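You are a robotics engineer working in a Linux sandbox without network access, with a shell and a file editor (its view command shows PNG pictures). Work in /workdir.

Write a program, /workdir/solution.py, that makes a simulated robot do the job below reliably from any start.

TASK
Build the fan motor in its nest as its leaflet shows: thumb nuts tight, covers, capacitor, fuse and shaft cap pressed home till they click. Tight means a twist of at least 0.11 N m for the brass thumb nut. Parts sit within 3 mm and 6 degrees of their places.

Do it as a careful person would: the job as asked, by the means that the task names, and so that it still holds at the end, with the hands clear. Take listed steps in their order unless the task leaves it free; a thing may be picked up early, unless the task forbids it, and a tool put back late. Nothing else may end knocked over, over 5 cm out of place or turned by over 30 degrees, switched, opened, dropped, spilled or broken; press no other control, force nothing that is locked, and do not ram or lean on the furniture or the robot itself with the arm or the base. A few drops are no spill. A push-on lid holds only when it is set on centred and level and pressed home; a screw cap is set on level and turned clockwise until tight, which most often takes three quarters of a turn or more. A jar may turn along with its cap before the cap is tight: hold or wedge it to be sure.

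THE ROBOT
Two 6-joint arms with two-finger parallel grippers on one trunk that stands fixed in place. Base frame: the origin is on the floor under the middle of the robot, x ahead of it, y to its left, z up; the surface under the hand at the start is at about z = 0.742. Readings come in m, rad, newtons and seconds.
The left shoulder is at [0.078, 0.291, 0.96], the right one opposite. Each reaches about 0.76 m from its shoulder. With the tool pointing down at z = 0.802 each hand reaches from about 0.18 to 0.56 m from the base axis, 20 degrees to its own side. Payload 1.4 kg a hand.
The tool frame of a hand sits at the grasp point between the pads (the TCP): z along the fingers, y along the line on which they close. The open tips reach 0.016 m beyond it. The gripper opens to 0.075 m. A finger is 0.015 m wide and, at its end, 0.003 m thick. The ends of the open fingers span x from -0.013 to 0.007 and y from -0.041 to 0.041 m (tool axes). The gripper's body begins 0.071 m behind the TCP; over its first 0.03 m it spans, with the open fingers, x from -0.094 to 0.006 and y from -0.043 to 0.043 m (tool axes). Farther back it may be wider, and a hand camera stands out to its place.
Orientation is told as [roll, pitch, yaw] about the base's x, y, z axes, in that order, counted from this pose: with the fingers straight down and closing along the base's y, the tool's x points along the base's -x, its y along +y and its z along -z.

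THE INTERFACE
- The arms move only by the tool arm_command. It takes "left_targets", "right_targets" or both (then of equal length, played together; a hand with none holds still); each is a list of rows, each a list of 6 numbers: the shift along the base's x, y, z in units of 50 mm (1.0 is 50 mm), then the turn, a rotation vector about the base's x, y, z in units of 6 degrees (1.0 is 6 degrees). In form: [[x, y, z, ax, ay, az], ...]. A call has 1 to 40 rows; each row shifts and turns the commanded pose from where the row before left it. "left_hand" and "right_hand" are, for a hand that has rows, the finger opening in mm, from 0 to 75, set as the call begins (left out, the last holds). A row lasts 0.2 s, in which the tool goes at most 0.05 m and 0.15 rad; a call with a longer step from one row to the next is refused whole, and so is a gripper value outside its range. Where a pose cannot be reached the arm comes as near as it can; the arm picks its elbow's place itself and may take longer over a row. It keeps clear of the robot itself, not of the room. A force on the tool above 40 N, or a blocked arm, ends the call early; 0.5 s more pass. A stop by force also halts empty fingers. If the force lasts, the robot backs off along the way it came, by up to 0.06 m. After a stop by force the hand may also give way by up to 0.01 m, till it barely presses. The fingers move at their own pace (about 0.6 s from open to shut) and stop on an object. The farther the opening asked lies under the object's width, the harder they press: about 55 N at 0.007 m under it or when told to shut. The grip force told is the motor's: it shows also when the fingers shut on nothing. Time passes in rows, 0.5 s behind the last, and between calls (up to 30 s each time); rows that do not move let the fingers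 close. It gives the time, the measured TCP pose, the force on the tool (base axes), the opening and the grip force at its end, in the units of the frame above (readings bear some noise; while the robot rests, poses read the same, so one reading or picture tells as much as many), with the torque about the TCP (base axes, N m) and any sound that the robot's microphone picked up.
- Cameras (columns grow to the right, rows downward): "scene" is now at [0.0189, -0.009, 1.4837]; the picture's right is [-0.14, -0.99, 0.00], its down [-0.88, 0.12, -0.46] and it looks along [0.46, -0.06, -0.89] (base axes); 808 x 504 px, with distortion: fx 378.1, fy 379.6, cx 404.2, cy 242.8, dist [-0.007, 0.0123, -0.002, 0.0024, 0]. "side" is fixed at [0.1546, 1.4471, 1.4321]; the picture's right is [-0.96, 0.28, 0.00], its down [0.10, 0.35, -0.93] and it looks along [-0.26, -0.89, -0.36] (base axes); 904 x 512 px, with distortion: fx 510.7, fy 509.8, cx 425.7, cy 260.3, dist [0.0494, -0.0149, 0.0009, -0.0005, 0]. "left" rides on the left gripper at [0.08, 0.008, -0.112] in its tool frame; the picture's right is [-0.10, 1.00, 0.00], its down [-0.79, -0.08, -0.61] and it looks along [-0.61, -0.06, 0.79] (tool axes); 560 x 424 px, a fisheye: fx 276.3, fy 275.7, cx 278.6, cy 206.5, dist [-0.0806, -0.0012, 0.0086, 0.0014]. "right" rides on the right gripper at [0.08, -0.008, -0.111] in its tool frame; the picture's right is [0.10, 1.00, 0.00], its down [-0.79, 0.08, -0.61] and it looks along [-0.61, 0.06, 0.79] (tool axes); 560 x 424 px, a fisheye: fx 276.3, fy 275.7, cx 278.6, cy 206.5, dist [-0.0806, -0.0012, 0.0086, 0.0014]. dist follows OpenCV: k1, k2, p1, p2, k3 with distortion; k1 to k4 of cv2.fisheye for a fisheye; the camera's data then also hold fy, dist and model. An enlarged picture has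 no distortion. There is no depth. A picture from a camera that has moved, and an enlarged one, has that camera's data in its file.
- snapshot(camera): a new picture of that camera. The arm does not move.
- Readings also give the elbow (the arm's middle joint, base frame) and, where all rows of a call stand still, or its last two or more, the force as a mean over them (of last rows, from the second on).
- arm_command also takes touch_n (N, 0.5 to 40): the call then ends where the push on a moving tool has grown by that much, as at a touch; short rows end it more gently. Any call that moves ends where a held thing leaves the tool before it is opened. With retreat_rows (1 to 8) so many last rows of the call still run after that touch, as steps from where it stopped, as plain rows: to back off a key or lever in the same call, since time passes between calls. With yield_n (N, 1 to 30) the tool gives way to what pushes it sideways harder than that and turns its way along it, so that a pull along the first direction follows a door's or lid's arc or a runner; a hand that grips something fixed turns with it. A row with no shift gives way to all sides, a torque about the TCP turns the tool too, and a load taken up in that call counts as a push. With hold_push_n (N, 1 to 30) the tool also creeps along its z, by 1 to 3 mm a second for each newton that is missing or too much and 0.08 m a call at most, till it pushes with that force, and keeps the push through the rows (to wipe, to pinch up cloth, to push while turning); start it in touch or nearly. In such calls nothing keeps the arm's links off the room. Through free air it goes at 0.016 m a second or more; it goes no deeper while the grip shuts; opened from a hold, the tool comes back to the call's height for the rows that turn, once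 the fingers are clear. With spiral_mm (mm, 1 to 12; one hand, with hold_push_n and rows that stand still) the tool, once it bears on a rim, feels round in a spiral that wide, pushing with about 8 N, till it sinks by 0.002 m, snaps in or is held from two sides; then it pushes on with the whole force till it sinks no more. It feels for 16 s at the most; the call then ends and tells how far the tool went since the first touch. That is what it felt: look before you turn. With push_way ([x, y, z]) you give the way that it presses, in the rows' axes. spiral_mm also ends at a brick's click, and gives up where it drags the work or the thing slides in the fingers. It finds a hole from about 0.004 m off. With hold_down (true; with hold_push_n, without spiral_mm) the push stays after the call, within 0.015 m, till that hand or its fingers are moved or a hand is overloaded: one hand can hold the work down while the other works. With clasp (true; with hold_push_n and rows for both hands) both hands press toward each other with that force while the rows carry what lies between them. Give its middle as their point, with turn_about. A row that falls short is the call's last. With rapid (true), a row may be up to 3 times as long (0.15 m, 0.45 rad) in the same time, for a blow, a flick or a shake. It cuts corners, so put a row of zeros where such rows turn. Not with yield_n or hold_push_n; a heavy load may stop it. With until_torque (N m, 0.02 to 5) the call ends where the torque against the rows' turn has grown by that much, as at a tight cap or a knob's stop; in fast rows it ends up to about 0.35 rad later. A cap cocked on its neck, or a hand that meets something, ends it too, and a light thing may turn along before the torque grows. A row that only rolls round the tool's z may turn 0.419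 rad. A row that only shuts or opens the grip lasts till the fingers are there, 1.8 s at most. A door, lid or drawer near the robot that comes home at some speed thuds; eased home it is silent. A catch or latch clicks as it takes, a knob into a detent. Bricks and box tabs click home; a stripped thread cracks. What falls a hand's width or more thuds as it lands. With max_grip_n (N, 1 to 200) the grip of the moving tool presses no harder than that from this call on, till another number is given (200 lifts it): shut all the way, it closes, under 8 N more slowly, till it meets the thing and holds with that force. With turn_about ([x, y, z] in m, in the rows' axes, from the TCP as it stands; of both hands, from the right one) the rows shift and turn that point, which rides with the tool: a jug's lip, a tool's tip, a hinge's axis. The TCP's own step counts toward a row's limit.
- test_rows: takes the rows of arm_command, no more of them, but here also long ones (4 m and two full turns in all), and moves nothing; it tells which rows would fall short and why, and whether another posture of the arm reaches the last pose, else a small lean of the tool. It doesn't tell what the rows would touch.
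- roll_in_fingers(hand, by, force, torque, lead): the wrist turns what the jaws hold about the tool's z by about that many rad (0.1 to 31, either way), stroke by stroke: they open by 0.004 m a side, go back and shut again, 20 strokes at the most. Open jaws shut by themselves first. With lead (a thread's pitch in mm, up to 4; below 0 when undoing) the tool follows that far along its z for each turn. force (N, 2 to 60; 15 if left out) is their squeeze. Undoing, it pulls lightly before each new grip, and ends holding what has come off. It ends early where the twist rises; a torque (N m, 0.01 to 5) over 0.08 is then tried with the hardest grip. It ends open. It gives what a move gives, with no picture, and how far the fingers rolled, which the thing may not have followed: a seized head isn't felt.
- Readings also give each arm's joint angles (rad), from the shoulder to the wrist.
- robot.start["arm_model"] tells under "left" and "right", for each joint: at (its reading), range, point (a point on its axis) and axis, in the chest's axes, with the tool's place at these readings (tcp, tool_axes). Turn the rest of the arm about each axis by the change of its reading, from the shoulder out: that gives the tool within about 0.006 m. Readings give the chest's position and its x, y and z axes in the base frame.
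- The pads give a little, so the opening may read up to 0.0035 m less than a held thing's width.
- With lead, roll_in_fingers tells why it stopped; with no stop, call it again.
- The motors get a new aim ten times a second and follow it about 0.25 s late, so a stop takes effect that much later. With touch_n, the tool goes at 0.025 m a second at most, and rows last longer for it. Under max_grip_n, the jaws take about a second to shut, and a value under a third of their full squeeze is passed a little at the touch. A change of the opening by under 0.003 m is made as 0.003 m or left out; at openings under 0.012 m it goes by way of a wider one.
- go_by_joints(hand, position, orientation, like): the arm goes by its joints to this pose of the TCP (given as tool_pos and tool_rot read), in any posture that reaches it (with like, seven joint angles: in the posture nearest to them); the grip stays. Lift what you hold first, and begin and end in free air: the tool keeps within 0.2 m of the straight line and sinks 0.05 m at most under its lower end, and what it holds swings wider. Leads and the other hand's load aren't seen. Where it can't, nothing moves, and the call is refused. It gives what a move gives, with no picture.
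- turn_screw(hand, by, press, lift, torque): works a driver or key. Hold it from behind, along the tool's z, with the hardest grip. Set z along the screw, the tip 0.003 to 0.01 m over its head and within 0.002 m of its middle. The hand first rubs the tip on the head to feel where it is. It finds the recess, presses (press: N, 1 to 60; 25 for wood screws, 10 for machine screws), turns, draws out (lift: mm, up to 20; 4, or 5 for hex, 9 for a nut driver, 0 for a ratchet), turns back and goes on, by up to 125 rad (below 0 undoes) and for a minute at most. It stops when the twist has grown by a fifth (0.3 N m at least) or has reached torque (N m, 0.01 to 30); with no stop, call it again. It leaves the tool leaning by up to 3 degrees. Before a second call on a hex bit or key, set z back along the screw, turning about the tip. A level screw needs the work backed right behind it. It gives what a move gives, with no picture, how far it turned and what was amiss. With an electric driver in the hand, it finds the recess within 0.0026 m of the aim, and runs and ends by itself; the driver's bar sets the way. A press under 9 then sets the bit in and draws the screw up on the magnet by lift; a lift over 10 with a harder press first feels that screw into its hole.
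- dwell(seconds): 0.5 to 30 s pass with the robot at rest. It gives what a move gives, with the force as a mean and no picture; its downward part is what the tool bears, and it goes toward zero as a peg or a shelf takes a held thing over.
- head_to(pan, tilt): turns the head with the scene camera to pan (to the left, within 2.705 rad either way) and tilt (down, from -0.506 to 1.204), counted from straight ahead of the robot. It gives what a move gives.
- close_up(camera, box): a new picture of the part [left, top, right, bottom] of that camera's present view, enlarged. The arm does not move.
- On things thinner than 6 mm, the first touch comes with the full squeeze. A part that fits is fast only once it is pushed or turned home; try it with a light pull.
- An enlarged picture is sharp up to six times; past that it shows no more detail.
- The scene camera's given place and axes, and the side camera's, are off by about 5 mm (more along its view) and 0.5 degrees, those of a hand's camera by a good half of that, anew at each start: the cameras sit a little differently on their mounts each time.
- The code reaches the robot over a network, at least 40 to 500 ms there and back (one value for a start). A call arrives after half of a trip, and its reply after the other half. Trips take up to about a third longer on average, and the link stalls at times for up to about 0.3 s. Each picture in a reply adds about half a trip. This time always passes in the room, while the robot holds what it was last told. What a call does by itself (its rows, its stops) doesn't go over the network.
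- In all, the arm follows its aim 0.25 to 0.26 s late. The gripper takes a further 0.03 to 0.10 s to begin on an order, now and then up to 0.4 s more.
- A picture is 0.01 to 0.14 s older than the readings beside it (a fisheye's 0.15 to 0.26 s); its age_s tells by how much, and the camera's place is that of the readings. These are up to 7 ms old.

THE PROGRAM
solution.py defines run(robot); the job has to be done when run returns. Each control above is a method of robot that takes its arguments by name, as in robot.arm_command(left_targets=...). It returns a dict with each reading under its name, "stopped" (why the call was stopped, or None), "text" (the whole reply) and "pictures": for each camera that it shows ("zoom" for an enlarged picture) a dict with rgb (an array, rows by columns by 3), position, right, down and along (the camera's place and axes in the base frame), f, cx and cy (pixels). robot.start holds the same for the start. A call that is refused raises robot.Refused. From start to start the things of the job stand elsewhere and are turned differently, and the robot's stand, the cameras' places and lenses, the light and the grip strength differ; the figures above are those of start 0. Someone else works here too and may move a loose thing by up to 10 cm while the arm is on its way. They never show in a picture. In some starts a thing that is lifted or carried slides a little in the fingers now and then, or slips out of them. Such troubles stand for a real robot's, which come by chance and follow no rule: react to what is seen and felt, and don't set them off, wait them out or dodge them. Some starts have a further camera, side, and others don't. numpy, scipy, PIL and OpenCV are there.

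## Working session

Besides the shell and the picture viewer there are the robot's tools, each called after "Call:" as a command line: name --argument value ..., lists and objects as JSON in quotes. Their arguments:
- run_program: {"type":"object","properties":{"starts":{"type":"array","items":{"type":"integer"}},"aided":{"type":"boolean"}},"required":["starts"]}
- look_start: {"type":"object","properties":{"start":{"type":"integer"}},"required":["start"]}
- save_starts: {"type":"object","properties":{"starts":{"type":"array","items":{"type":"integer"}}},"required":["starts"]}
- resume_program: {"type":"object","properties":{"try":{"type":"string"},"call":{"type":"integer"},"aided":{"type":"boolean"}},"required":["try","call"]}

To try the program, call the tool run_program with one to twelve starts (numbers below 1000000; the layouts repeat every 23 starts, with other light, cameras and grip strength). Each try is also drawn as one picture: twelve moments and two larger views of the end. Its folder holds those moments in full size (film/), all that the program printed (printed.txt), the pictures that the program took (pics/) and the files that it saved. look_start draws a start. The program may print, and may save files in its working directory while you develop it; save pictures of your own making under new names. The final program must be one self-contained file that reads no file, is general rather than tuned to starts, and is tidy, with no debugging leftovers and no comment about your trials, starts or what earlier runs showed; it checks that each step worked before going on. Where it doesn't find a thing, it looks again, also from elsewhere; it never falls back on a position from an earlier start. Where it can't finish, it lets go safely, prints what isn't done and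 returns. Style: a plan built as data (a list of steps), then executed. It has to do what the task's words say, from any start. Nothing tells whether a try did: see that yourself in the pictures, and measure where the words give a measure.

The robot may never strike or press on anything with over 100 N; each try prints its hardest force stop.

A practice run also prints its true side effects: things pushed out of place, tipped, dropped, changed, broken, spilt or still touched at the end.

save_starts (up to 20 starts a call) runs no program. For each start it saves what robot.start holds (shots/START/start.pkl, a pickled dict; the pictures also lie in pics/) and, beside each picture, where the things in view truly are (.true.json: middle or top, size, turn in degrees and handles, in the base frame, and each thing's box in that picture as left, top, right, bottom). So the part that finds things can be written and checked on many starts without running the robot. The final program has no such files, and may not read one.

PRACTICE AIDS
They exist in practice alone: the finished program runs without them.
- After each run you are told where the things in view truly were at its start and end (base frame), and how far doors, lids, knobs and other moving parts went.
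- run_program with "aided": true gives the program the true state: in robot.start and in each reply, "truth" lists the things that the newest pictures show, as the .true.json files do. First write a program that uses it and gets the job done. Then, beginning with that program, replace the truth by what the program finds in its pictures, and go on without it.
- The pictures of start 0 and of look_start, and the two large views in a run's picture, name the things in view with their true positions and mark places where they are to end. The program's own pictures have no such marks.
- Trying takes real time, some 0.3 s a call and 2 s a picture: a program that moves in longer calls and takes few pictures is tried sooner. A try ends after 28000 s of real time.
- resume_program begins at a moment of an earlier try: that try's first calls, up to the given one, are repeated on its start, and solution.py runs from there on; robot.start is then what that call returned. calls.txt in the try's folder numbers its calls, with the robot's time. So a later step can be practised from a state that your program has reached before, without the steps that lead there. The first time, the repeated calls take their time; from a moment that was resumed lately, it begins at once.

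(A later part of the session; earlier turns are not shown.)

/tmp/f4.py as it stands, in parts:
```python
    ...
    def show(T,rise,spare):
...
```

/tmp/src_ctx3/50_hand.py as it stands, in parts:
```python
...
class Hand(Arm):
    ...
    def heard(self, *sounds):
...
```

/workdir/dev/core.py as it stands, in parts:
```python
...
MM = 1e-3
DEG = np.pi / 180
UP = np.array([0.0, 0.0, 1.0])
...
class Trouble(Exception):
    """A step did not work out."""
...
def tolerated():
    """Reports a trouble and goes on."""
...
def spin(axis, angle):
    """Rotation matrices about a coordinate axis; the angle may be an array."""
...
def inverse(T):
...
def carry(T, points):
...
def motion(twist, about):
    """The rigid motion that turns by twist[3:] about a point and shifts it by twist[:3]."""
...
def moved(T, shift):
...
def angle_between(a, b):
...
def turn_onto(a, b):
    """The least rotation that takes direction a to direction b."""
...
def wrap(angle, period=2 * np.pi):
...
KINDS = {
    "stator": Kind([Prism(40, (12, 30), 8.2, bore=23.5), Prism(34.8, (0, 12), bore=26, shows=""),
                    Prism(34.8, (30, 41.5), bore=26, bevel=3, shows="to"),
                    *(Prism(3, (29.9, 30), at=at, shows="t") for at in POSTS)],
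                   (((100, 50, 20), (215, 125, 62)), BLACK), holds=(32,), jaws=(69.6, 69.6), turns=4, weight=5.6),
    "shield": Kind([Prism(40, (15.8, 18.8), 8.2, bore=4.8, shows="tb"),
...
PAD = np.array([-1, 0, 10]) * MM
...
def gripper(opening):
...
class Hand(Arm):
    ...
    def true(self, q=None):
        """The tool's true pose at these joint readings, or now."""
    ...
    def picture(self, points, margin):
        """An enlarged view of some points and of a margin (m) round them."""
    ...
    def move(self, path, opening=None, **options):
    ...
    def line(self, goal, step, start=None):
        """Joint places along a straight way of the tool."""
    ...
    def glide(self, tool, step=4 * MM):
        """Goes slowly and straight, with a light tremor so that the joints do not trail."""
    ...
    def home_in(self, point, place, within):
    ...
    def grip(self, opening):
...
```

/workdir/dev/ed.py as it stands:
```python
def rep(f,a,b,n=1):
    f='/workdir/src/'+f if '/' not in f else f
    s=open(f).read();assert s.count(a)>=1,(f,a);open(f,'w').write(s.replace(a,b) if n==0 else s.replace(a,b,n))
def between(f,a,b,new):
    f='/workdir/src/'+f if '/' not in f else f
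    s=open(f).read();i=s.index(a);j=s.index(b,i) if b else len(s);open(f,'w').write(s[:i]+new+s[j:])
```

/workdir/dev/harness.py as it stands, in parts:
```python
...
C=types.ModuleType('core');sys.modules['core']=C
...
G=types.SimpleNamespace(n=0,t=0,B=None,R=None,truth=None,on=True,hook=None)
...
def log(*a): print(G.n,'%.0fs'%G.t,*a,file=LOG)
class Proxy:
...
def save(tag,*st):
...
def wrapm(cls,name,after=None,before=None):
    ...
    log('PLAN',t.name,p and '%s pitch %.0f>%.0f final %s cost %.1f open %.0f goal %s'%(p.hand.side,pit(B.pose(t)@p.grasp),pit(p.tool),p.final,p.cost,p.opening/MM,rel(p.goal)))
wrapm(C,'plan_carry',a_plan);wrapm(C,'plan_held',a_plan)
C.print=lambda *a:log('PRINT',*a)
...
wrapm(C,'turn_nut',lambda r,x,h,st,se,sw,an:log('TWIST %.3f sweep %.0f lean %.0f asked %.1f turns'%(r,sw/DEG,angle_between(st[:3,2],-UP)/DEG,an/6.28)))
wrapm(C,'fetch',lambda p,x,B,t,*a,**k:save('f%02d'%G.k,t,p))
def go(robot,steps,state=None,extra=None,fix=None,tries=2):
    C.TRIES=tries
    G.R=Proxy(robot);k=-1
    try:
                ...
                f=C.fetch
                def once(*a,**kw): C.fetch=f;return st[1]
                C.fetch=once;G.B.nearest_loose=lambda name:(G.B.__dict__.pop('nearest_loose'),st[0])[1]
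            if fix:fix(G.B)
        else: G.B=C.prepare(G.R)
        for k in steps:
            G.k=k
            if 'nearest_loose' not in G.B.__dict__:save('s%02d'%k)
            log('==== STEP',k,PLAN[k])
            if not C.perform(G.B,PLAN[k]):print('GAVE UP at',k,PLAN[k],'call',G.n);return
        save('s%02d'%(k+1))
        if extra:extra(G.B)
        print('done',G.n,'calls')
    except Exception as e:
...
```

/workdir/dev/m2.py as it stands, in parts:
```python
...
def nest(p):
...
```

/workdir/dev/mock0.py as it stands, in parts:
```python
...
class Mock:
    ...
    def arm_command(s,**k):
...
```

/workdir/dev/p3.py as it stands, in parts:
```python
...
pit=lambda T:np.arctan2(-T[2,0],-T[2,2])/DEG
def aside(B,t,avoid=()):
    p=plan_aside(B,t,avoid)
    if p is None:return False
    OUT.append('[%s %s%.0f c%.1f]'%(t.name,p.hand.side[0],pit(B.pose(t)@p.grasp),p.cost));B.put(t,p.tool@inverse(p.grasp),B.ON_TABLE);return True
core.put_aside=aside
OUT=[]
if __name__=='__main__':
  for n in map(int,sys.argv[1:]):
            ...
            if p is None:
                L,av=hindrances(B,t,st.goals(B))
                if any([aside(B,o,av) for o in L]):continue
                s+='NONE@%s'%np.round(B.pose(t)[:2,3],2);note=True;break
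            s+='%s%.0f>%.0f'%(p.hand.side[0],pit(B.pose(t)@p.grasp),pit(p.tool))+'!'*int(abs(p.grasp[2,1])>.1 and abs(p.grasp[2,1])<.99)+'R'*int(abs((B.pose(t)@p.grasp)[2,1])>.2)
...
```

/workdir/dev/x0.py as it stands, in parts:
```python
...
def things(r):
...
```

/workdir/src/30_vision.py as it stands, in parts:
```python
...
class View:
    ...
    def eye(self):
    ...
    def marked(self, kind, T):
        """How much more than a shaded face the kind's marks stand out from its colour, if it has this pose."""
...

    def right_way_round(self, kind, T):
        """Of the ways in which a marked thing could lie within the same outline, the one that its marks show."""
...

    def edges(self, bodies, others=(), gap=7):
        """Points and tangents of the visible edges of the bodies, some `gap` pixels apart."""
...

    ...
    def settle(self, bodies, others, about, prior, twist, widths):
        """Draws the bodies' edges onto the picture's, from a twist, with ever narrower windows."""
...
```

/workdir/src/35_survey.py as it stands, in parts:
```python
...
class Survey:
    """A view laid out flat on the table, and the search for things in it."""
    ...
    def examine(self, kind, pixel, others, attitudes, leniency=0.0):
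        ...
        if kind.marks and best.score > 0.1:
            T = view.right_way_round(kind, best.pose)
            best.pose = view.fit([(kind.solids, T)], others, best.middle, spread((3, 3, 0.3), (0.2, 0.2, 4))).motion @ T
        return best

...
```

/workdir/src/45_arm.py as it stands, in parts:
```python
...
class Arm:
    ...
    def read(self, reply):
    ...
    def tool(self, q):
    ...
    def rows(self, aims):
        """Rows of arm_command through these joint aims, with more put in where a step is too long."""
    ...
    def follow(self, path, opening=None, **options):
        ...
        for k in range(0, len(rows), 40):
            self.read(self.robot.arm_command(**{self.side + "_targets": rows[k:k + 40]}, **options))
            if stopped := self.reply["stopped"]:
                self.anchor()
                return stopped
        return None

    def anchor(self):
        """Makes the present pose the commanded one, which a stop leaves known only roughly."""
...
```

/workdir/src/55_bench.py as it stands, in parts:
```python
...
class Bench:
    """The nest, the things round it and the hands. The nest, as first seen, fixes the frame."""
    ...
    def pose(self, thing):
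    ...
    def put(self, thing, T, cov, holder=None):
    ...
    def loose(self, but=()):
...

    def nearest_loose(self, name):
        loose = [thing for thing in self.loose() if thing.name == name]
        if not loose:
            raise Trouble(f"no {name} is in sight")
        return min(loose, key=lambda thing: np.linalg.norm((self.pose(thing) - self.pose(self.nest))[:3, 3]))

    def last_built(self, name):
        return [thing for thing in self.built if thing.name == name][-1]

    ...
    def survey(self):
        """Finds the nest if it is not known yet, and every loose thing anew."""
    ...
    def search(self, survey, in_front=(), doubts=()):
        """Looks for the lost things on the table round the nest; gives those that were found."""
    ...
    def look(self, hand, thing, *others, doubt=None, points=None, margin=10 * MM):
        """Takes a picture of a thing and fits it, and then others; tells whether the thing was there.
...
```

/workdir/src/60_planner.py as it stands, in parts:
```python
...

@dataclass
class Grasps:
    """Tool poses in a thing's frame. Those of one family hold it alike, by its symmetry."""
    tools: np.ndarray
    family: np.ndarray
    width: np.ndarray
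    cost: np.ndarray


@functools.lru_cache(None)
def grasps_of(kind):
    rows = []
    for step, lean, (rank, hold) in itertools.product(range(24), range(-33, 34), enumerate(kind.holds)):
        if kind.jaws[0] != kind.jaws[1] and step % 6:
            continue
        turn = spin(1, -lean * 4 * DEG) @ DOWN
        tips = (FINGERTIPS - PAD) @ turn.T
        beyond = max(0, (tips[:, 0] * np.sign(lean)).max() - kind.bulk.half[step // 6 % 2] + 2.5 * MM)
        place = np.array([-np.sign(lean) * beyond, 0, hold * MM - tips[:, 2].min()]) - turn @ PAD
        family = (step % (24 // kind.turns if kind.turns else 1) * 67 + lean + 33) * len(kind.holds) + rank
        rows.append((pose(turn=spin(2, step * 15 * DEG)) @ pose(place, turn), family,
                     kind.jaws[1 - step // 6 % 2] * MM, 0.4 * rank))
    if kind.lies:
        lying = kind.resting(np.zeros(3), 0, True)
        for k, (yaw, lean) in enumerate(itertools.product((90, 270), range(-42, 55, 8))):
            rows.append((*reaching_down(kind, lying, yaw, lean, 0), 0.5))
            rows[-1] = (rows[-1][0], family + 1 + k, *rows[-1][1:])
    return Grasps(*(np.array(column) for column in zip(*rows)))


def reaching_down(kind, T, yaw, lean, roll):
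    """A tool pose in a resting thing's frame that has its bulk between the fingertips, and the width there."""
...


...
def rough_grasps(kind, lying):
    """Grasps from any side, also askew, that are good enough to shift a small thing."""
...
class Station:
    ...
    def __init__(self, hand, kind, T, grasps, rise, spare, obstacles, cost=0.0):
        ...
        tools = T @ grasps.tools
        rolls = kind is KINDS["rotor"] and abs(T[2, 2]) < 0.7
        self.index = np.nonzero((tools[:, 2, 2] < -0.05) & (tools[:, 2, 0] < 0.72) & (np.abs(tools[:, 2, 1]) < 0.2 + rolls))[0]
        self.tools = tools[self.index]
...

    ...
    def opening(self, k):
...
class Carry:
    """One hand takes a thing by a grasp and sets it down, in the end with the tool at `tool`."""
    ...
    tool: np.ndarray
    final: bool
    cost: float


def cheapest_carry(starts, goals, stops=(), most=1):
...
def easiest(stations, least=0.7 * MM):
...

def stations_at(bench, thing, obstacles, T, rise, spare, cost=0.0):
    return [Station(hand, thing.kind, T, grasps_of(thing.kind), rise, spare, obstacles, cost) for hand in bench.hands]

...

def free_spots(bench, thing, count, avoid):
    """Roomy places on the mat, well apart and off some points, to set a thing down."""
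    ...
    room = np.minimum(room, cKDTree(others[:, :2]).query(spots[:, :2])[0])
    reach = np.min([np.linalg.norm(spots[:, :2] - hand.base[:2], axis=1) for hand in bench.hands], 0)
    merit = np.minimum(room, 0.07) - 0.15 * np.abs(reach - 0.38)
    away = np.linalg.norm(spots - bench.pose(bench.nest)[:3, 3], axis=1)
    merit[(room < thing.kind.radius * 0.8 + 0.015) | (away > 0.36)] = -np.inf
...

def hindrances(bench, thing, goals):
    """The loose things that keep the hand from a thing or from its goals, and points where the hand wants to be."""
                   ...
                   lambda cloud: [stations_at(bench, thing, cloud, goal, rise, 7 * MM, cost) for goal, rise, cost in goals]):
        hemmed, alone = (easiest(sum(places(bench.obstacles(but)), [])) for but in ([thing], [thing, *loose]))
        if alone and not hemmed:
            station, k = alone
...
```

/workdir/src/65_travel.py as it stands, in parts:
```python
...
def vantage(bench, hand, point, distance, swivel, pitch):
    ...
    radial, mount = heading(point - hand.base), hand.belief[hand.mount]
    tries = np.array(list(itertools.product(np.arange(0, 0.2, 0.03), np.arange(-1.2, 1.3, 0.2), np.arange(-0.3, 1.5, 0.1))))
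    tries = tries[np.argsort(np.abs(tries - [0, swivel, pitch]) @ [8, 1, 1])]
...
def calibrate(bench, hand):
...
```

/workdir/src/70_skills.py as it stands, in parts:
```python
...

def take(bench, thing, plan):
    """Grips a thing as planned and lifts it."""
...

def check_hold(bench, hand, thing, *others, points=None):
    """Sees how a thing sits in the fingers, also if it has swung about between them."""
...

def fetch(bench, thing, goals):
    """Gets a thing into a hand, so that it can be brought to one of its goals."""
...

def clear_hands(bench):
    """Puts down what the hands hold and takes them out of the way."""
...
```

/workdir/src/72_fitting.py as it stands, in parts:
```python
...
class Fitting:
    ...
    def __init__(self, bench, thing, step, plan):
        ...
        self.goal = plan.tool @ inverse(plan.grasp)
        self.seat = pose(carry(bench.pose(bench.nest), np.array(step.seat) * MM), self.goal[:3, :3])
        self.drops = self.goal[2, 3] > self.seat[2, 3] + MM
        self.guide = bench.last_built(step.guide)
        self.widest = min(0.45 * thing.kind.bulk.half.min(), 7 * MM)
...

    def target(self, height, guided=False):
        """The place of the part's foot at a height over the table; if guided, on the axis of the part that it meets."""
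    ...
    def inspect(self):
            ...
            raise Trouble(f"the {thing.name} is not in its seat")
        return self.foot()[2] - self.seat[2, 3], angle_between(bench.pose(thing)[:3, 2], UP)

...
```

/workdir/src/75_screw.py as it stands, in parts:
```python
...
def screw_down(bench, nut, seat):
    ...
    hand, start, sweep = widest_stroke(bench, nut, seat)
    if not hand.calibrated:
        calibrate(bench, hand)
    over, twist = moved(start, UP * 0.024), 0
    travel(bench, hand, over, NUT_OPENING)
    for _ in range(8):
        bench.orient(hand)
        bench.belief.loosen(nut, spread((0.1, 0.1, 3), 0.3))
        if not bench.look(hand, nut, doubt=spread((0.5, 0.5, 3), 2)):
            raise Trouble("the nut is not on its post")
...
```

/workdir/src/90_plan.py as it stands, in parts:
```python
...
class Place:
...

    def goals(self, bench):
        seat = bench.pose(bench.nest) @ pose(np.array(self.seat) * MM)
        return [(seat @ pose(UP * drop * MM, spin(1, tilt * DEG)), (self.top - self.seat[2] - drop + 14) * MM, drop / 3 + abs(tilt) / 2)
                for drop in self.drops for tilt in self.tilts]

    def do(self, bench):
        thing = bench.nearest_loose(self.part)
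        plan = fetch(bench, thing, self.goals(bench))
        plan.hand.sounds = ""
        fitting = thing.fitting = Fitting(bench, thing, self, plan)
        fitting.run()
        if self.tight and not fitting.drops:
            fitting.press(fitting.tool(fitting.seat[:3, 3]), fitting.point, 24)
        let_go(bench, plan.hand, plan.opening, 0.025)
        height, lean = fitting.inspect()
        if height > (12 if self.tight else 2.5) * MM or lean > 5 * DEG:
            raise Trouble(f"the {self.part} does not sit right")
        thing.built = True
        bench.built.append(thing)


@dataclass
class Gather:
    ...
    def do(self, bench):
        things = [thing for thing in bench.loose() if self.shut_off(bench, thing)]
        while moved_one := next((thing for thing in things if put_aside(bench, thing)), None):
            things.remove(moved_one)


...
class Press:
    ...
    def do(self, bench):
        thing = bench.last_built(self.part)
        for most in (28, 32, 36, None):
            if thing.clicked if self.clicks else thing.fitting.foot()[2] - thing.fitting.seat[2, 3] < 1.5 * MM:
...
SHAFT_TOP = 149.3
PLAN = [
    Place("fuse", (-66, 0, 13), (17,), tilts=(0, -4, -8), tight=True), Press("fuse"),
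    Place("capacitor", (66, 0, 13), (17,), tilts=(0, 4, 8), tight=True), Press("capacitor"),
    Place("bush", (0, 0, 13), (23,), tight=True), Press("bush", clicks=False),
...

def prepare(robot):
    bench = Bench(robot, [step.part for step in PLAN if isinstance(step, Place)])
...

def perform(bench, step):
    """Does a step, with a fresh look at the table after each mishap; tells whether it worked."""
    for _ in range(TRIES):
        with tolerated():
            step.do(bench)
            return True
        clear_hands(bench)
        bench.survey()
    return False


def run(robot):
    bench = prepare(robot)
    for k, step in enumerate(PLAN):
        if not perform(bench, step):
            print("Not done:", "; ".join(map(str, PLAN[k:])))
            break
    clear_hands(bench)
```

```bash
cd /workdir; cat > /tmp/e1.py <<'EOF'
import sys;sys.path.insert(0,'dev')
from ed import *
# ---- planner
rep('60_planner.py','''            rows.append((*reaching_down(kind, lying, yaw, lean, 0), 0.5))
            rows[-1] = (rows[-1][0], family + 1 + k, *rows[-1][1:])
''','''            tool, width = reaching_down(kind, lying, yaw, lean, 0)
            rows.append((tool, family + 1 + k, width, 0.5))
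''')
rep('60_planner.py','''    cost: np.ndarray


@functools.lru_cache(None)
def grasps_of''','''    cost: np.ndarray
    rough: bool = False     # whether the thing may shift as the fingers close


@functools.lru_cache(None)
def grasps_of''')
rep('60_planner.py','''    return Grasps(*(np.array(column) for column in zip(*rows)))


class Station''','''    return Grasps(*(np.array(column) for column in zip(*rows)), rough=True)


class Station''')
rep('60_planner.py','''        rolls = kind is KINDS["rotor"] and abs(T[2, 2]) < 0.7
''','''        rolls = grasps.rough or kind is KINDS["rotor"] and abs(T[2, 2]) < 0.7
''')
rep('60_planner.py','''    final: bool
    cost: float
''','''    final: bool
    cost: float
    rough: bool = False
''')
between('60_planner.py','def stations_at','def free_spots','''def stations_at(bench, thing, obstacles, T, rise, spare, cost=0.0, rough=False):
    grasps = rough_grasps(thing.kind, abs(T[2, 2]) < 0.7) if rough else grasps_of(thing.kind)
    return [Station(hand, thing.kind, T, grasps, rise, spare, obstacles, cost) for hand in bench.hands]


def starts_of(bench, thing, obstacles, rough=False):
    """The places for taking a thing from where it is, with the fingers wide open or less so."""
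    kind, T = thing.kind, bench.pose(thing)
    if kind.reversible and T[2, 2] < 0:
        T = bench.belief.values[thing] = T @ pose(UP * kind.height, spin(0, np.pi))
    if abs(T[2, 2]) < 0.7:
        roll = np.arctan2(-T[2, 1], -T[2, 0])
        period = 2 * np.pi / (kind.turns or 360)
        T = bench.belief.values[thing] = T @ pose(turn=spin(2, roll - wrap(roll, period)))
        T = bench.belief.values[thing] = T @ pose(turn=spin(2, np.pi if T[2, 0] > 0.7 else 0))
    return [stations_at(bench, thing, obstacles, T, 0.035, spare, cost, rough) for spare, cost in ((14 * MM, 0), (8 * MM, 1))]


''')
rep('60_planner.py','''def hindrances(''','''def plan_rough(bench, thing, avoid=()):
    """How to bring a small thing to a roomy place on the mat by a grasp from any side."""
    obstacles, T = bench.obstacles([thing]), bench.pose(thing)
    if thing.kind.radius < 0.03 and (found := easiest(sum(starts_of(bench, thing, obstacles, True), []))):
        start, i = found
        grasp, width = start.grasps.tools[start.index[i]], start.grasps.width[start.index[i]]
        middle, only = carry(T, thing.kind.middle), Grasps(grasp[None], np.zeros(1, int), np.full(1, width), np.zeros(1), True)
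        rests = [motion(np.r_[(spot - middle)[:2], 0, UP * yaw], middle) @ start.pose
                 for spot in free_spots(bench, thing, 16, avoid) for yaw in np.radians(np.arange(-90, 91, 15))]
        ends = [Station(start.hand, thing.kind, rest, only, 0.035, 14 * MM, obstacles, 30 * bench.reach(rest[:3, 3])) for rest in rests]
        if found := easiest(ends):
            return Carry(start.hand, grasp, width, start.opening(i), found[0].pose, found[0].tools[0], True, start.cost[i], True)
    return None


def hindrances(''')
rep('60_planner.py','''    reach = np.min([np.linalg.norm(spots[:, :2] - hand.base[:2], axis=1) for hand in bench.hands], 0)
    merit = np.minimum(room, 0.07) - 0.15 * np.abs(reach - 0.38)
''','''    merit = np.minimum(room, 0.07) - 0.15 * np.abs(bench.reach(spots) - 0.38)
''')
rep('60_planner.py','''        hemmed, alone = (easiest(sum(places(bench.obstacles(but)), [])) for but in ([thing], [thing, *loose]))
''','''        hemmed, alone = (easiest(sum(places(bench.obstacles(but)), [])) for but in ([thing], [thing, *loose]))
''')
rep('55_bench.py','''    def last_built(''','''    def reach(self, places):
        """How far places are, over the table, from the nearer arm's base."""
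        return np.min([np.linalg.norm((places - hand.base)[..., :2], axis=-1) for hand in self.hands], 0)

    def last_built(''')
between('55_bench.py','    def nearest_loose','    def reach','''    def nearest_loose(self, name):
        return min((thing for thing in self.loose() if thing.name == name), default=None,
                   key=lambda thing: np.linalg.norm((self.pose(thing) - self.pose(self.nest))[:3, 3]))

''')
# ---- vision
between('30_vision.py','    def right_way_round','    def edges','''    def right_way_round(self, kind, T, margin=0.0):
        """Of the ways in which a marked thing could rest within the same outline, the one that its marks show."""
        ways = 4 if abs(kind.height / 2 - kind.bulk.half[1]) < 2 * MM else 2
        turned = [T, *(T @ motion(np.r_[0, 0, 0, 2 * np.pi * k / ways, 0, 0], kind.middle) for k in range(1, ways))]
        return max(turned, key=lambda one: self.marked(kind, one) + margin * (one is T))

''')
rep('35_survey.py','''            T = view.right_way_round(kind, best.pose)
''','''            T = view.right_way_round(kind, best.pose, 0.2 * (best.pose[2, 2] > 0.7))
''')
# ---- skills
between('70_skills.py','def take(','def check_hold','''def approach(bench, thing, plan):
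    """Brings the open hand over a thing, by sight; tells whether the thing is the way round that the plan took it to be."""
    hand, kind = plan.hand, thing.kind
    back = pose(-UP * standoff(kind, plan.grasp))
    travel(bench, hand, bench.pose(thing) @ plan.grasp @ back, plan.opening)
    for _ in range(3):
        if not bench.look(hand, thing, doubt=bench.ON_TABLE * 4, margin=20 * MM):
            bench.doubts.append((kind, carry(bench.pose(thing), kind.bulk.middle)))
            thing.hidden = False
            raise Trouble(f"the {thing.name} is not where it was")
        over = bench.pose(thing) @ plan.grasp @ back
        if np.linalg.norm((over - hand.true())[:3, 3]) < 3 * MM:
            break
        hand.settle(hand.line(over, 0.01))
    T = bench.pose(thing)
    if kind.marks and not plan.rough and (turned := bench.view.right_way_round(kind, T, 0.06)) is not T:
        bench.put(thing, turned, bench.ON_TABLE)
        return False
    return True


def take(bench, thing, plan):
    """Grips a thing over which the hand stands, and lifts it."""
    hand, kind = plan.hand, thing.kind
    hand.glide(bench.pose(thing) @ plan.grasp)
    hand.home_in(PAD, carry(bench.pose(thing) @ plan.grasp, PAD), 1.5 * MM)
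    hand.grip(plan.width - kind.squash * MM)
    thing.hidden = False
    if not (min(kind.jaws) * MM if plan.rough else plan.width) - 7 * MM < hand.width < plan.width + 2 * MM:
        let_go(bench, hand, plan.opening, 0.035)
        raise Trouble(f"the fingers did not close on the {thing.name}")
    held = inverse(hand.true()) @ bench.pose(thing)
    middle = carry(held, kind.middle)
    bench.put(thing, moved(held, [0, -middle[1], 0]), IN_HAND, hand)
    hand.burden = kind.weight, middle
    if kind.squash < 10:
        across = np.r_[held[1, :3], 0]
        thing.strain = np.eye(4) + np.outer(across, across) * ((hand.width + MM) / plan.width - 1)
    hand.settle(hand.line(moved(hand.true(), UP * 0.035), 0.008))
    if not plan.rough:
        check_hold(bench, hand, thing)


''')
between('70_skills.py','def fetch(','def clear_hands','''def put_aside(bench, thing, avoid=()):
    """Brings a thing to a roomy place on the mat; tells whether there was a way to."""
    plan = plan_aside(bench, thing, avoid) or plan_rough(bench, thing, avoid)
    if plan and approach(bench, thing, plan):
        take(bench, thing, plan)
        set_aside(bench, thing, plan, plan.rough)
        if plan.rough:
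            clear_hands(bench)
            bench.survey()
    return plan is not None


def make_room(bench, thing, goals=()):
    """Shifts what keeps the hand from a thing or its goals, or else the thing itself; tells whether it could."""
    others, wanted = hindrances(bench, thing, goals)
    return any(put_aside(bench, other, wanted) for other in others) or put_aside(bench, thing)


def seek(bench, name):
    """The loose thing of a name that is nearest to the nest; the hands' cameras look where the head's cannot."""
    places = [place for kind, place in bench.doubts if kind is KINDS[name]]
    cells = bench.unseen[np.linalg.norm(bench.unseen - bench.pose(bench.nest)[:3, 3], axis=1) < 0.42]
    while not (thing := bench.nearest_loose(name)):
        if not places and not len(cells):
            raise Trouble(f"no {name} is in sight")
        place = places.pop() if places else cells[cKDTree(cells).query_ball_point(cells, 0.1, return_length=True).argmax()]
        cells = cells[np.linalg.norm(cells - place, axis=1) > 0.12]
        hand = min(bench.hands, key=lambda one: np.linalg.norm(one.base - place))
        with tolerated():
            travel(bench, hand, vantage(bench, hand, place, 0.28, 0, -0.6))
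            for found in bench.search(Survey(hand.picture(place[None], 0.14)), [(gripper(hand.width)[:3], hand.true())]):
                found.hidden = True
    return thing


def fetch(bench, name, goals):
    """Gets a thing of a name into a hand, so that it can be brought to one of its goals; gives it and the plan for that."""
    thing = seek(bench, name)
    for _ in range(9):
        plan = plan_carry(bench, thing, goals)
        if plan is None:
            if not make_room(bench, thing, goals):
                raise Trouble(f"no grasp brings the {name} to its place")
            thing = seek(bench, name)
        elif approach(bench, thing, plan):
            take(bench, thing, plan)
            if plan.final:
                plan = plan_held(bench, thing, goals)
            if plan.final:
                return thing, plan
            set_aside(bench, thing, plan)
    raise Trouble(f"the {name} was taken up too often")


''')
rep('65_travel.py','np.arange(-0.3, 1.5, 0.1)','np.arange(-0.7, 1.5, 0.1)')
rep('75_screw.py','''    if not hand.calibrated:
        calibrate(bench, hand)
''','')
# ---- fitting
rep('72_fitting.py','''        self.seat = pose(carry(bench.pose(bench.nest), np.array(step.seat) * MM), self.goal[:3, :3])
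        self.drops = self.goal[2, 3] > self.seat[2, 3] + MM
''','''        self.seat = pose(carry(bench.pose(bench.nest), np.array(step.seat) * MM), turn_onto(self.goal[:3, 2], UP) @ self.goal[:3, :3])
        self.drops = self.goal[2, 3] > self.seat[2, 3] + 2 * MM
        self.leans = angle_between(self.goal[:3, 2], UP) > 2.5 * DEG
''')
# ---- plan
between('90_plan.py','    def goals(self','@dataclass\nclass Gather','''    def goals(self, bench):
        seat, half = bench.pose(bench.nest) @ pose(np.array(self.seat) * MM), KINDS[self.part].bulk.half[0]
        return [(seat @ pose(UP * (drop * MM + half * abs(tilt) * DEG), spin(1, tilt * DEG)),
                 (self.top - self.seat[2] - drop + 14) * MM, drop / 3 + abs(tilt) / 2) for drop in self.drops for tilt in self.tilts]

    def do(self, bench):
        thing, plan = fetch(bench, self.part, self.goals(bench))
        plan.hand.sounds = ""
        fitting = thing.fitting = Fitting(bench, thing, self, plan)
        fitting.run()
        if self.tight and not (fitting.drops or fitting.leans):
            fitting.press(fitting.tool(fitting.seat[:3, 3]), fitting.point, 24)
        let_go(bench, plan.hand, plan.opening, 0.025)
        height, lean = fitting.inspect()
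        if not thing.clicked and (height > (12 if self.tight else 2.5) * MM or lean > 5 * DEG):
            raise Trouble(f"the {self.part} does not sit right")
        thing.built = True
        bench.built.append(thing)


''')
rep('90_plan.py','''@dataclass
class Place:''','''@dataclass
class Look:
    """Map the table from the head, with the hands out of sight."""

    def __str__(self):
        return "find the nest and the parts"

    def do(self, bench):
        for hand in bench.hands:
            hand.move([hand.rest])
        bench.survey()


@dataclass
class Calibrate:
    """Learn an arm's errors from a few views of the nest."""
    side: str

    def __str__(self):
        return f"find the {self.side} hand's true place"

    def do(self, bench):
        calibrate(bench, next(hand for hand in bench.hands if hand.side == self.side))


@dataclass
class Place:''')
rep('90_plan.py','''        things = [thing for thing in bench.loose() if self.shut_off(bench, thing)]
        while moved_one := next((thing for thing in things if put_aside(bench, thing)), None):
            things.remove(moved_one)
''','''        for _ in range(8):
            if not any(self.shut_off(bench, thing) and make_room(bench, thing) for thing in bench.loose()):
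                break
''')
between('90_plan.py','        for most in (28, 32, 36, None)','@dataclass\nclass Screw','''        for most in (28, 32, 36):
            if thing.clicked or not self.clicks and thing.fitting.proud() < 1.5 * MM:
                return
            thing.fitting.thumb(most)
            thing.fitting.inspect()
        if thing.fitting.proud() > 2.5 * MM and not thing.clicked:
            raise Trouble(f"the {self.part} does not go home")
        if self.clicks and not thing.clicked:
            print(f"The {self.part} is seen to be down, but no click was heard.")


''')
rep('72_fitting.py','''    def target(self''','''    def proud(self):
        """How far the part is over its seat."""
        return self.foot()[2] - self.seat[2, 3]

    def target(self''')
rep('72_fitting.py','return self.foot()[2] - self.seat[2, 3], angle','return self.proud(), angle')
rep('90_plan.py','''PLAN = [
''','''PLAN = [
    Look(), Calibrate("left"), Calibrate("right"),
''')
s=open('src/90_plan.py').read();s=s[:s.index('def prepare')]+'''def perform(bench, step):
    """Does a step, with a fresh look at the table after each mishap; tells whether it worked."""
    for _ in range(TRIES):
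        with tolerated():
            step.do(bench)
            return True
        with tolerated():
            clear_hands(bench)
            bench.survey()
    return False


def run(robot):
    bench = Bench(robot, [step.part for step in PLAN if isinstance(step, Place)])
    for k, step in enumerate(PLAN):
        if not perform(bench, step):
            print("Not done:", "; ".join(map(str, PLAN[k:])))
            break
    with tolerated():
        clear_hands(bench)
''';open('src/90_plan.py','w').write(s)
rep('45_arm.py','''            self.read(self.robot.arm_command(**{self.side + "_targets": rows[k:k + 40]}, **options))
''','''            try:
                self.read(self.robot.arm_command(**{self.side + "_targets": rows[k:k + 40]}, **options))
            except self.robot.Refused as refusal:
                self.anchor()
                raise Trouble(f"a move was refused: {refusal}") from refusal
''')
# ---- harness
rep('dev/harness.py',"wrapm(C,'fetch',lambda p,x,B,t,*a,**k:save('f%02d'%G.k,t,p))","wrapm(C,'fetch',lambda r,x,*a,**k:save('f%02d'%G.k,*r))")
rep('dev/harness.py',"wrapm(C,'plan_held',a_plan)","wrapm(C,'plan_held',a_plan);wrapm(C,'plan_aside',a_plan);wrapm(C,'plan_rough',a_plan)\ndef a_way(r,x,V,k,T,m=0):\n    if m==.06:log('   marks',[round(V.marked(k,T@motion(np.r_[0,0,0,np.pi*j/2,0,0],k.middle)),2) for j in range(4)],'FLIP'*(r is not T))\nwrapm(C.View,'right_way_round',a_way)")
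rep('dev/harness.py','''C.fetch=f;return st[1]
                C.fetch=once;G.B.nearest_loose=lambda name:(G.B.__dict__.pop('nearest_loose'),st[0])[1]''','''C.fetch=f;return st
                C.fetch=once''')
rep('dev/harness.py','''        else: G.B=C.prepare(G.R)''','''        else: G.B=C.Bench(G.R,[s.part for s in PLAN if isinstance(s,Place)])''')
rep('dev/harness.py',"""            if 'nearest_loose' not in G.B.__dict__:save('s%02d'%k)""","""            if C.fetch.__name__!='once':save('s%02d'%k)""")
EOF
python /tmp/e1.py && python dev/build.py && cat dev/mock0.py dev/p3.sh dev/s.sh dev/l.sh
```

```text
import sys,os;sys.path.insert(0,'/workdir/dev')
from c1 import *
import runpy
class Mock:
    class Refused(Exception):pass
    def __init__(s,n):
        s.start=pickle.load(open(f'/workdir/shots/{n}/start.pkl','rb'));s.A={h:Arm(s,h) for h in('left','right')};s.cmd={h:a.reading for h,a in s.A.items()};s.n=0;s.rows=0;s.k=0;s.minz=9
        s.tiles=[loadpic(f) for f in sorted(glob.glob(f'/workdir/runs/004_start{n}/pics/*zoom.png'))]
    def rep(s):
        r=dict(s.start);s.n+=1
        for h,T in s.cmd.items():
            r[h+'_tool_pos']=list(T[:3,3]);r[h+'_tool_rot']=list(Rotation.from_matrix(T[:3,:3]@np.diag([-1.,1,-1])).as_euler('xyz'))
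        return r
    def close_up(s,camera,box):
        s.k+=camera=='scene';return dict(s.rep(),pictures={'zoom':s.tiles[s.k%4]})
    def arm_command(s,**k):
        for h,a in s.A.items():
            for row in k.get(h+'_targets',[]):
                row=np.array(row);s.rows+=1
                assert np.linalg.norm(row[:3])<=1 and np.linalg.norm(row[3:])*np.radians(6)<=.15,('long',row)
                T=s.cmd[h];s.cmd[h]=T=pose(T[:3,3]+row[:3]*.05,turn_of(row[3:]*np.radians(6))@T[:3,:3]);s.minz=min(s.minz,T[2,3])
                if a.slack(a.solve(T))<0:print('limit',h,a.solve(T))
        return s.rep()
os.makedirs('/tmp/mock',exist_ok=True);os.chdir('/tmp/mock')
for n in sys.argv[1:]:
    m=Mock(int(n));runpy.run_path('/workdir/solution.py')['run'](m);print('ok',n,m.n,'calls',m.rows,'rows',m.minz)
cd /workdir/dev; (python p3.py 0 2 4 6 8 10 12 14 16 18 > /tmp/o1 2>&1 & python p3.py 1 3 5 7 9 11 13 15 17 19 > /tmp/o2 2>&1; wait); cat /tmp/o1 /tmp/o2 | sort -n
#!/bin/bash
# s.sh RUN : one line per step
python3 - "$@" <<'P'
import sys,glob,re
for d in sorted(sum((glob.glob(f'/workdir/runs/{a}*') for a in sys.argv[1:]),[])):
    print('#',d.split('/')[-1]);out=[]
    for l in open(d+'/log.txt'):
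        m=re.match(r'(\d+) (\d+)s +(.*)',l)
        if not m:
            if 'Error' in l and out:out[-1]+=' '+l.strip()[:100]
            continue
        n,t,x=m.groups()
        if x.startswith('==== STEP'):
            w=x.split();out.append(f"{w[2]}@{n} {w[5] if w[3]=='set' else w[3]}")
        elif not out:continue
        elif x.startswith('PLAN'):
            p=re.search(r'(left|right) pitch (\S+) final (\w)',x);out[-1]+=' '+(p[1][0]+p[2]+('' if p[3]=='T' else '*') if p else 'NONE') if 'open' not in x or 'held' not in x else ''
        elif 'enter.rub' in x:out[-1]+='r'
        elif 'enter.glide' in x:out[-1]+='^'
        elif x.startswith('TWIST'):w=x.split();out[-1]+=f' tw{w[1]}/{w[3]}'
        elif 'thumb.rub' in x:out[-1]+=' THUMB'
        elif x.startswith('STOPPED'):out[-1]+='T' if 'torque' in x else f' [{n} stop '+x.split('): ')[-1][:22]+']'
        elif x.startswith('TEXT heard'):out[-1]+=' ('+x[12:30].strip()+')'
        elif x.startswith('PRINT'):out[-1]+=f' !{n} '+x[6:70].replace('Trouble: ','')
        elif x.startswith('SURVEY'):out[-1]+=' '+x[7:]
    print('; '.join(re.sub(r's{4,}',lambda m:f's{len(m[0])}',o) for o in out if not re.fullmatch(r'\S+ press',o)),'| end',n,t+'s')
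P
#!/bin/bash
# l.sh RUN from to [grep -v pattern]
awk -v a=$2 -v b=$3 '$1+0>=a && $1+0<=b && $1~/^[0-9]+$/' /workdir/runs/$1*/log.txt | grep -Ev "${4:-zzzz}" | sed -E 's/^([0-9]+) [0-9]+s +/\1 /; s/ +/ /g; s/\[ /[/g; s/ \]/]/g; s/-0\. /0 /g; s/-0\.\]/0]/g; s/\. / /g; s/\.\]/]/g' | cut -c1-150
```

```bash
cd /workdir; cat > /tmp/e1.py <<'EOF'
import sys;sys.path.insert(0,'dev')
from ed import *
rep('60_planner.py','''        T = bench.belief.values[thing] = T @ pose(turn=spin(2, np.pi if T[2, 0] > 0.7 else 0))
''','')
rep('70_skills.py','right_way_round(kind, T, 0.06)','right_way_round(kind, T, 0.06 if T[2, 2] < 0.7 else 0.15)')
rep('dev/harness.py','if m==.06:','if m in(.06,.15):')
between('dev/p3.py','def aside','OUT=[]','''def aside(B,t,avoid=()):
    p=plan_aside(B,t,avoid) or plan_rough(B,t,avoid)
    if p is None:return False
    T=B.pose(t)@p.grasp
    OUT.append('[%s %s%.0f%s c%.1f >%.2f]'%(t.name,p.hand.side[0],pit(T),'~%.0f'%(np.arcsin(T[2,1])/DEG)*p.rough,p.cost,B.reach(p.tool[:3,3])));B.put(t,p.tool@inverse(p.grasp),B.ON_TABLE);return True
core.put_aside=aside
''')
rep('dev/p3.py','''                L,av=hindrances(B,t,st.goals(B))
                if any([aside(B,o,av) for o in L]):continue
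''','''                if make_room(B,t,st.goals(B)):continue
''')
EOF
python /tmp/e1.py && python dev/build.py && ls /tmp/sv*.pkl | wc -l; time bash dev/p3.sh
```

```text
20
0  20s
1 [shaft cap r38~0 c2.5 >0.28] 11s
2 STUCK:shaft cap l30/64 shaft:NONE@[ 0.79 -0.17] 11s
3  10s
4 [fuse r34~0 c2.4 >0.29] [shaft cap r22 c4.7 >0.55] rotor:r-33>56R 11s
5  12s
6  12s
7 [rotor l30 c3.5 >0.38] [nut l29~19 c6.6 >0.37] [shaft cap l30 c4.0 >0.42] l22/64 11s
8 [capacitor r30~0 c2.2 >0.31] [shaft cap r30 c4.9 >0.42] 11s
9  14s
10 l26/64 11s
11 rotor:r-9>76R 12s
12 bush:l28>28,r20>20 STUCK:nut l19/64 nut:NONE@[ 0.79 -0.16] 7s
13  11s
14 STUCK:rotor STUCK:shaft cap rotor:NONE@[ 0.75 -0.08] shaft:NONE@[0.72 0.02] 9s
15  14s
16 [shaft cap r55~21 c9.2 >0.36] l30/64 10s
17 [shaft cap r38~0 c2.5 >0.34] STUCK:nut r26/60 nut:NONE@[ 0.75 -0.15] 13s
18  12s
19 l49/24 8s
real	1m57.924s
user	3m50.591s
sys	0m0.664s
```

```bash
cd /workdir; cat > /tmp/e1.py <<'EOF'
import sys;sys.path.insert(0,'dev')
from ed import *
rep('dev/harness.py',"print('GAVE UP at',k,PLAN[k],'call',G.n);return","""
                print('GAVE UP at',k,PLAN[k],'call',G.n)
                if k not in(3,4,5,6,13,19,27,30):return
                skip=k+1 if k in(3,5) else None""")
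rep('dev/harness.py',"            G.k=k\n","            G.k=k\n            if k==skip:continue\n")
rep('dev/harness.py',"G.R=Proxy(robot);k=-1","G.R=Proxy(robot);k=-1;skip=None")
EOF
python /tmp/e1.py; cat > solution.py <<'EOF'
import sys;sys.path.insert(0,'/workdir/dev')
from harness import *
def run(robot): go(robot, [k for k in range(33) if not 20<=k<=25])
EOF
timeout 300 python dev/mock0.py 0; tail -12 /tmp/mock/log.txt | cut -c1-150
```

```text
GAVE UP at 1 find the left hand's true place call 26
ok 0 26 calls 172 rows 0.8805274015016457
11 0s    see nest NO sup 0.12 n821 d [-41.2 -21.5   1.4] [-1.   4.1  2. ] 
11 0s PRINT Trouble: the hand's camera does not find the nest
12 0s   l clear_hands.park 21 tcp [108.2 514.7 999.2] F [-0.1 -0.4  0.1] w75.1 g0 
16 0s SURVEY lost []
17 0s   l calibrate.settle 16 tcp [108.2 514.7 999.2] F [-0.1 -0.4  0.1] w75.1 g0 
18 0s mount False 0.36 [-5.1 -1.7 -2.6 -4.3 -0.1  5.8]
19 0s   l travel.settle 36 tcp [360.5  93.8 884. ] F [-0.1 -0.4  0.1] w75.1 g0 
20 0s    see nest NO sup 0.11 n817 d [-41.6 -20.4   2.9] [-1.5  5.   2.7] 
21 0s    see nest NO sup 0.13 n673 d [-13.5   5.5  -7.2] [ 0.2  3.  -4. ] 
21 0s PRINT Trouble: the hand's camera does not find the nest
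22 0s   l clear_hands.park 21 tcp [108.2 514.7 999.2] F [-0.1 -0.4  0.1] w75.1 g0 
26 0s SURVEY lost []
```

Call:
run_program --starts '[46,32,57,24]'

```text
start 46: the program ran to its end; ended at 1729 s after 732 calls; force stops 0; side effects: none; picture: runs/032_start46/film.png
truly, at the start (base frame, m): stator middle [0.416, 0.197, 0.763], turned 93.0 degrees; rotor middle [0.228, -0.089, 0.809], turned 179.0 degrees; front motor shield middle [0.378, -0.149, 0.756], turned -91.0 degrees; bronze bush middle [0.33, 0.227, 0.752], turned -24.0 degrees; felt ring middle [0.327, 0.165, 0.75], turned 34.0 degrees; red spacer middle [0.456, -0.113, 0.748], turned -16.0 degrees; bronze bush middle [0.535, 0.214, 0.752], turned -158.0 degrees; felt ring middle [0.258, 0.174, 0.75], turned -10.0 degrees; red spacer middle [0.49, 0.253, 0.748], turned -175.0 degrees; brass thumb nut middle [0.524, 0.01, 0.749], turned 156.0 degrees; brass thumb nut middle [0.532, -0.271, 0.749], turned -44.0 degrees; brass thumb nut middle [0.5, -0.115, 0.749], turned 82.0 degrees; brass thumb nut middle [0.311, -0.07, 0.749], turned 128.0 degrees; black bearing cover middle [0.31, 0.086, 0.754], turned -167.0 degrees; blue bearing cover middle [0.259, -0.18, 0.754], turned 12.0 degrees; black capacitor middle [0.289, 0.002, 0.751], turned 65.0 degrees
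truly, at the end (base frame, m): stator middle [0.44, 0.016, 0.801], turned 90.0 degrees; rotor middle [0.44, 0.016, 0.824], turned -166.0 degrees; front motor shield middle [0.44, 0.016, 0.824], turned -90.0 degrees; bronze bush middle [0.44, 0.016, 0.839], turned -36.0 degrees; felt ring middle [0.44, 0.015, 0.763], turned -23.0 degrees; red spacer middle [0.44, 0.016, 0.784], turned 2.0 degrees; bronze bush middle [0.44, 0.015, 0.765], turned 171.0 degrees; felt ring middle [0.44, 0.016, 0.837], turned -52.0 degrees; red spacer middle [0.44, 0.016, 0.817], turned 155.0 degrees; brass thumb nut middle [0.471, -0.016, 0.836], turned 53.0 degrees; brass thumb nut middle [0.532, -0.271, 0.749], turned -44.0 degrees; brass thumb nut middle [0.5, -0.115, 0.749], turned 82.0 degrees; brass thumb nut middle [0.311, -0.07, 0.749], turned 128.0 degrees; black bearing cover middle [0.44, 0.016, 0.768], turned 148.0 degrees; blue bearing cover middle [0.44, 0.016, 0.841], turned 57.0 degrees; black capacitor middle [0.475, -0.266, 0.757], turned 10.0 degrees
GAVE UP at 3 set the fuse in call 71
GAVE UP at 5 set the capacitor in call 205
done 732 calls

start 32: the program ran to its end; ended at 565 s after 258 calls; force stops 0; side effects: none; picture: runs/032_start32/film.png
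truly, at the start (base frame, m): stator middle [0.366, 0.235, 0.763], turned 24.0 degrees; rotor middle [0.708, -0.008, 0.809], turned 77.0 degrees; front motor shield middle [0.496, -0.106, 0.756], turned 145.0 degrees; bronze bush middle [0.274, 0.031, 0.752], turned -172.0 degrees; felt ring middle [0.303, 0.087, 0.75], turned -76.0 degrees; red spacer middle [0.253, 0.171, 0.748], turned 132.0 degrees; bronze bush middle [0.225, 0.139, 0.752], turned 165.0 degrees; felt ring middle [0.55, 0.172, 0.75], turned 27.0 degrees; red spacer middle [0.41, -0.061, 0.748], turned 177.0 degrees; brass thumb nut middle [0.69, -0.053, 0.749], turned 71.0 degrees; brass thumb nut middle [0.594, -0.155, 0.749], turned 66.0 degrees; brass thumb nut middle [0.456, -0.206, 0.749], turned -157.0 degrees; black bearing cover middle [0.317, -0.028, 0.754], turned -153.0 degrees; blue bearing cover middle [0.361, 0.038, 0.754], turned 25.0 degrees; black capacitor middle [0.444, 0.003, 0.751], turned 38.0 degrees; white thermal fuse middle [0.568, -0.193, 0.749], turned 174.0 degrees
truly, at the end (base frame, m): stator middle [0.366, 0.235, 0.763], turned 24.0 degrees; rotor middle [0.708, -0.008, 0.809], turned 77.0 degrees; front motor shield middle [0.496, -0.106, 0.756], turned 145.0 degrees; bronze bush middle [0.379, -0.05, 0.771], turned -146.0 degrees; felt ring middle [0.303, 0.087, 0.75], turned -76.0 degrees; red spacer middle [0.253, 0.171, 0.748], turned 132.0 degrees; bronze bush middle [0.225, 0.139, 0.752], turned 165.0 degrees; felt ring middle [0.55, 0.172, 0.75], turned 27.0 degrees; red spacer middle [0.364, -0.122, 0.748], turned 175.0 degrees; brass thumb nut middle [0.589, 0.075, 0.749], turned -138.0 degrees; brass thumb nut middle [0.69, -0.053, 0.749],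 turned 71.0 degrees; brass thumb nut middle [0.594, -0.155, 0.749], turned 66.0 degrees; brass thumb nut middle [0.456, -0.206, 0.749], turned -157.0 degrees; black bearing cover middle [0.314, -0.026, 0.755], turned -152.0 degrees; blue bearing cover middle [0.351, 0.047, 0.754], turned 18.0 degrees; black capacitor middle [0.394, -0.116, 0.771], turned 101.0 degrees
GAVE UP at 7 set the bush in call 258

start 57: the program ran to its end; ended at 700 s after 292 calls; force stops 0; side effects: none; picture: runs/032_start57/film.png
truly, at the start (base frame, m): stator middle [0.46, 0.251, 0.763], turned -90.0 degrees; rotor middle [0.53, -0.242, 0.764], turned 166.0 degrees; front motor shield middle [0.455, -0.126, 0.756], turned -83.0 degrees; bronze bush middle [0.627, 0.172, 0.752], turned -173.0 degrees; felt ring middle [0.329, 0.1, 0.75], turned -54.0 degrees; red spacer middle [0.381, 0.271, 0.748], turned -121.0 degrees; bronze bush middle [0.326, -0.084, 0.752], turned 142.0 degrees; felt ring middle [0.329, 0.194, 0.75], turned 92.0 degrees; red spacer middle [0.34, 0.034, 0.748], turned 138.0 degrees; brass thumb nut middle [0.377, -0.157, 0.749], turned -131.0 degrees; brass thumb nut middle [0.416, 0.033, 0.749], turned 175.0 degrees; brass thumb nut middle [0.486, -0.053, 0.749], turned -30.0 degrees; brass thumb nut middle [0.501, -0.224, 0.749], turned 32.0 degrees; black bearing cover middle [0.392, 0.167, 0.754], turned 14.0 degrees; blue bearing cover middle [0.623, 0.01, 0.754], turned 157.0 degrees; black capacitor middle [0.334, -0.033, 0.751], turned -21.0 degrees
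truly, at the end (base frame, m): stator middle [0.46, 0.251, 0.763], turned -90.0 degrees; rotor middle [0.53, -0.242, 0.764], turned 166.0 degrees; front motor shield middle [0.464, -0.127, 0.756], turned -90.0 degrees; bronze bush middle [0.383, -0.102, 0.766], turned 157.0 degrees; felt ring middle [0.329, 0.1, 0.75], turned -54.0 degrees; red spacer middle [0.381, 0.271, 0.748], turned -121.0 degrees; bronze bush middle [0.314, -0.019, 0.752], turned 93.0 degrees; felt ring middle [0.329, 0.194, 0.75], turned 92.0 degrees; red spacer middle [0.34, 0.034, 0.748], turned 138.0 degrees; brass thumb nut middle [0.377, -0.156, 0.75], turned -131.0 degrees; brass thumb nut middle [0.416, 0.033, 0.749], turned 175.0 degrees; brass thumb nut middle [0.486, -0.053, 0.749], turned -30.0 degrees; brass thumb nut middle [0.501, -0.224, 0.749], turned 32.0 degrees; black bearing cover middle [0.392, 0.167, 0.754], turned 14.0 degrees; blue bearing cover middle [0.623, 0.01, 0.754], turned 157.0 degrees; black capacitor middle [0.383, -0.167, 0.776], turned -90.0 degrees
GAVE UP at 7 set the bush in call 292

start 24: the program ran to its end; ended at 1773 s after 783 calls; force stops 1, the hardest at 43 N; side effects: none; picture: runs/032_start24/film.png
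truly, at the start (base frame, m): stator middle [0.46, -0.099, 0.763], turned -90.0 degrees; rotor middle [0.549, -0.159, 0.809], turned 103.0 degrees; front motor shield middle [0.44, -0.493, 0.756], turned -91.0 degrees; bronze bush middle [0.639, -0.15, 0.752], turned -9.0 degrees; felt ring middle [0.353, -0.089, 0.75], turned 30.0 degrees; red spacer middle [0.408, -0.177, 0.748], turned 99.0 degrees; bronze bush middle [0.363, -0.143, 0.752], turned 163.0 degrees; felt ring middle [0.309, -0.17, 0.75], turned 104.0 degrees; red spacer middle [0.333, -0.331, 0.748], turned 177.0 degrees; brass thumb nut middle [0.302, -0.061, 0.749], turned -167.0 degrees; brass thumb nut middle [0.401, -0.326, 0.749], turned 125.0 degrees; brass thumb nut middle [0.287, -0.279, 0.749], turned 118.0 degrees; brass thumb nut middle [0.633, -0.482, 0.749], turned -5.0 degrees; black bearing cover middle [0.366, -0.256, 0.754], turned -30.0 degrees; blue bearing cover middle [0.584, -0.386, 0.754], turned -119.0 degrees; black capacitor middle [0.323, -0.446, 0.751], turned 88.0 degrees
truly, at the end (base frame, m): stator middle [0.491, -0.283, 0.801], turned -91.0 degrees; rotor middle [0.491, -0.283, 0.824], turned 86.0 degrees; front motor shield middle [0.491, -0.283, 0.824], turned -90.0 degrees; bronze bush middle [0.491, -0.283, 0.839], turned -9.0 degrees; felt ring middle [0.491, -0.283, 0.837], turned -10.0 degrees; red spacer middle [0.49, -0.284, 0.784], turned 34.0 degrees; bronze bush middle [0.491, -0.284, 0.765], turned 177.0 degrees; felt ring middle [0.491, -0.283, 0.763], turned 71.0 degrees; red spacer middle [0.491, -0.284, 0.817], turned 160.0 degrees; brass thumb nut middle [0.302, -0.061, 0.749], turned -167.0 degrees; brass thumb nut middle [0.522, -0.315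, 0.836], turned 55.0 degrees; brass thumb nut middle [0.287, -0.279, 0.749], turned 118.0 degrees; brass thumb nut middle [0.633, -0.482, 0.749], turned -5.0 degrees; black bearing cover middle [0.49, -0.284, 0.768], turned -56.0 degrees; blue bearing cover middle [0.491, -0.283, 0.841], turned -119.0 degrees; black capacitor middle [0.49, -0.35, 0.77], turned 90.0 degrees
GAVE UP at 4 press the fuse home call 109
done 783 calls
```

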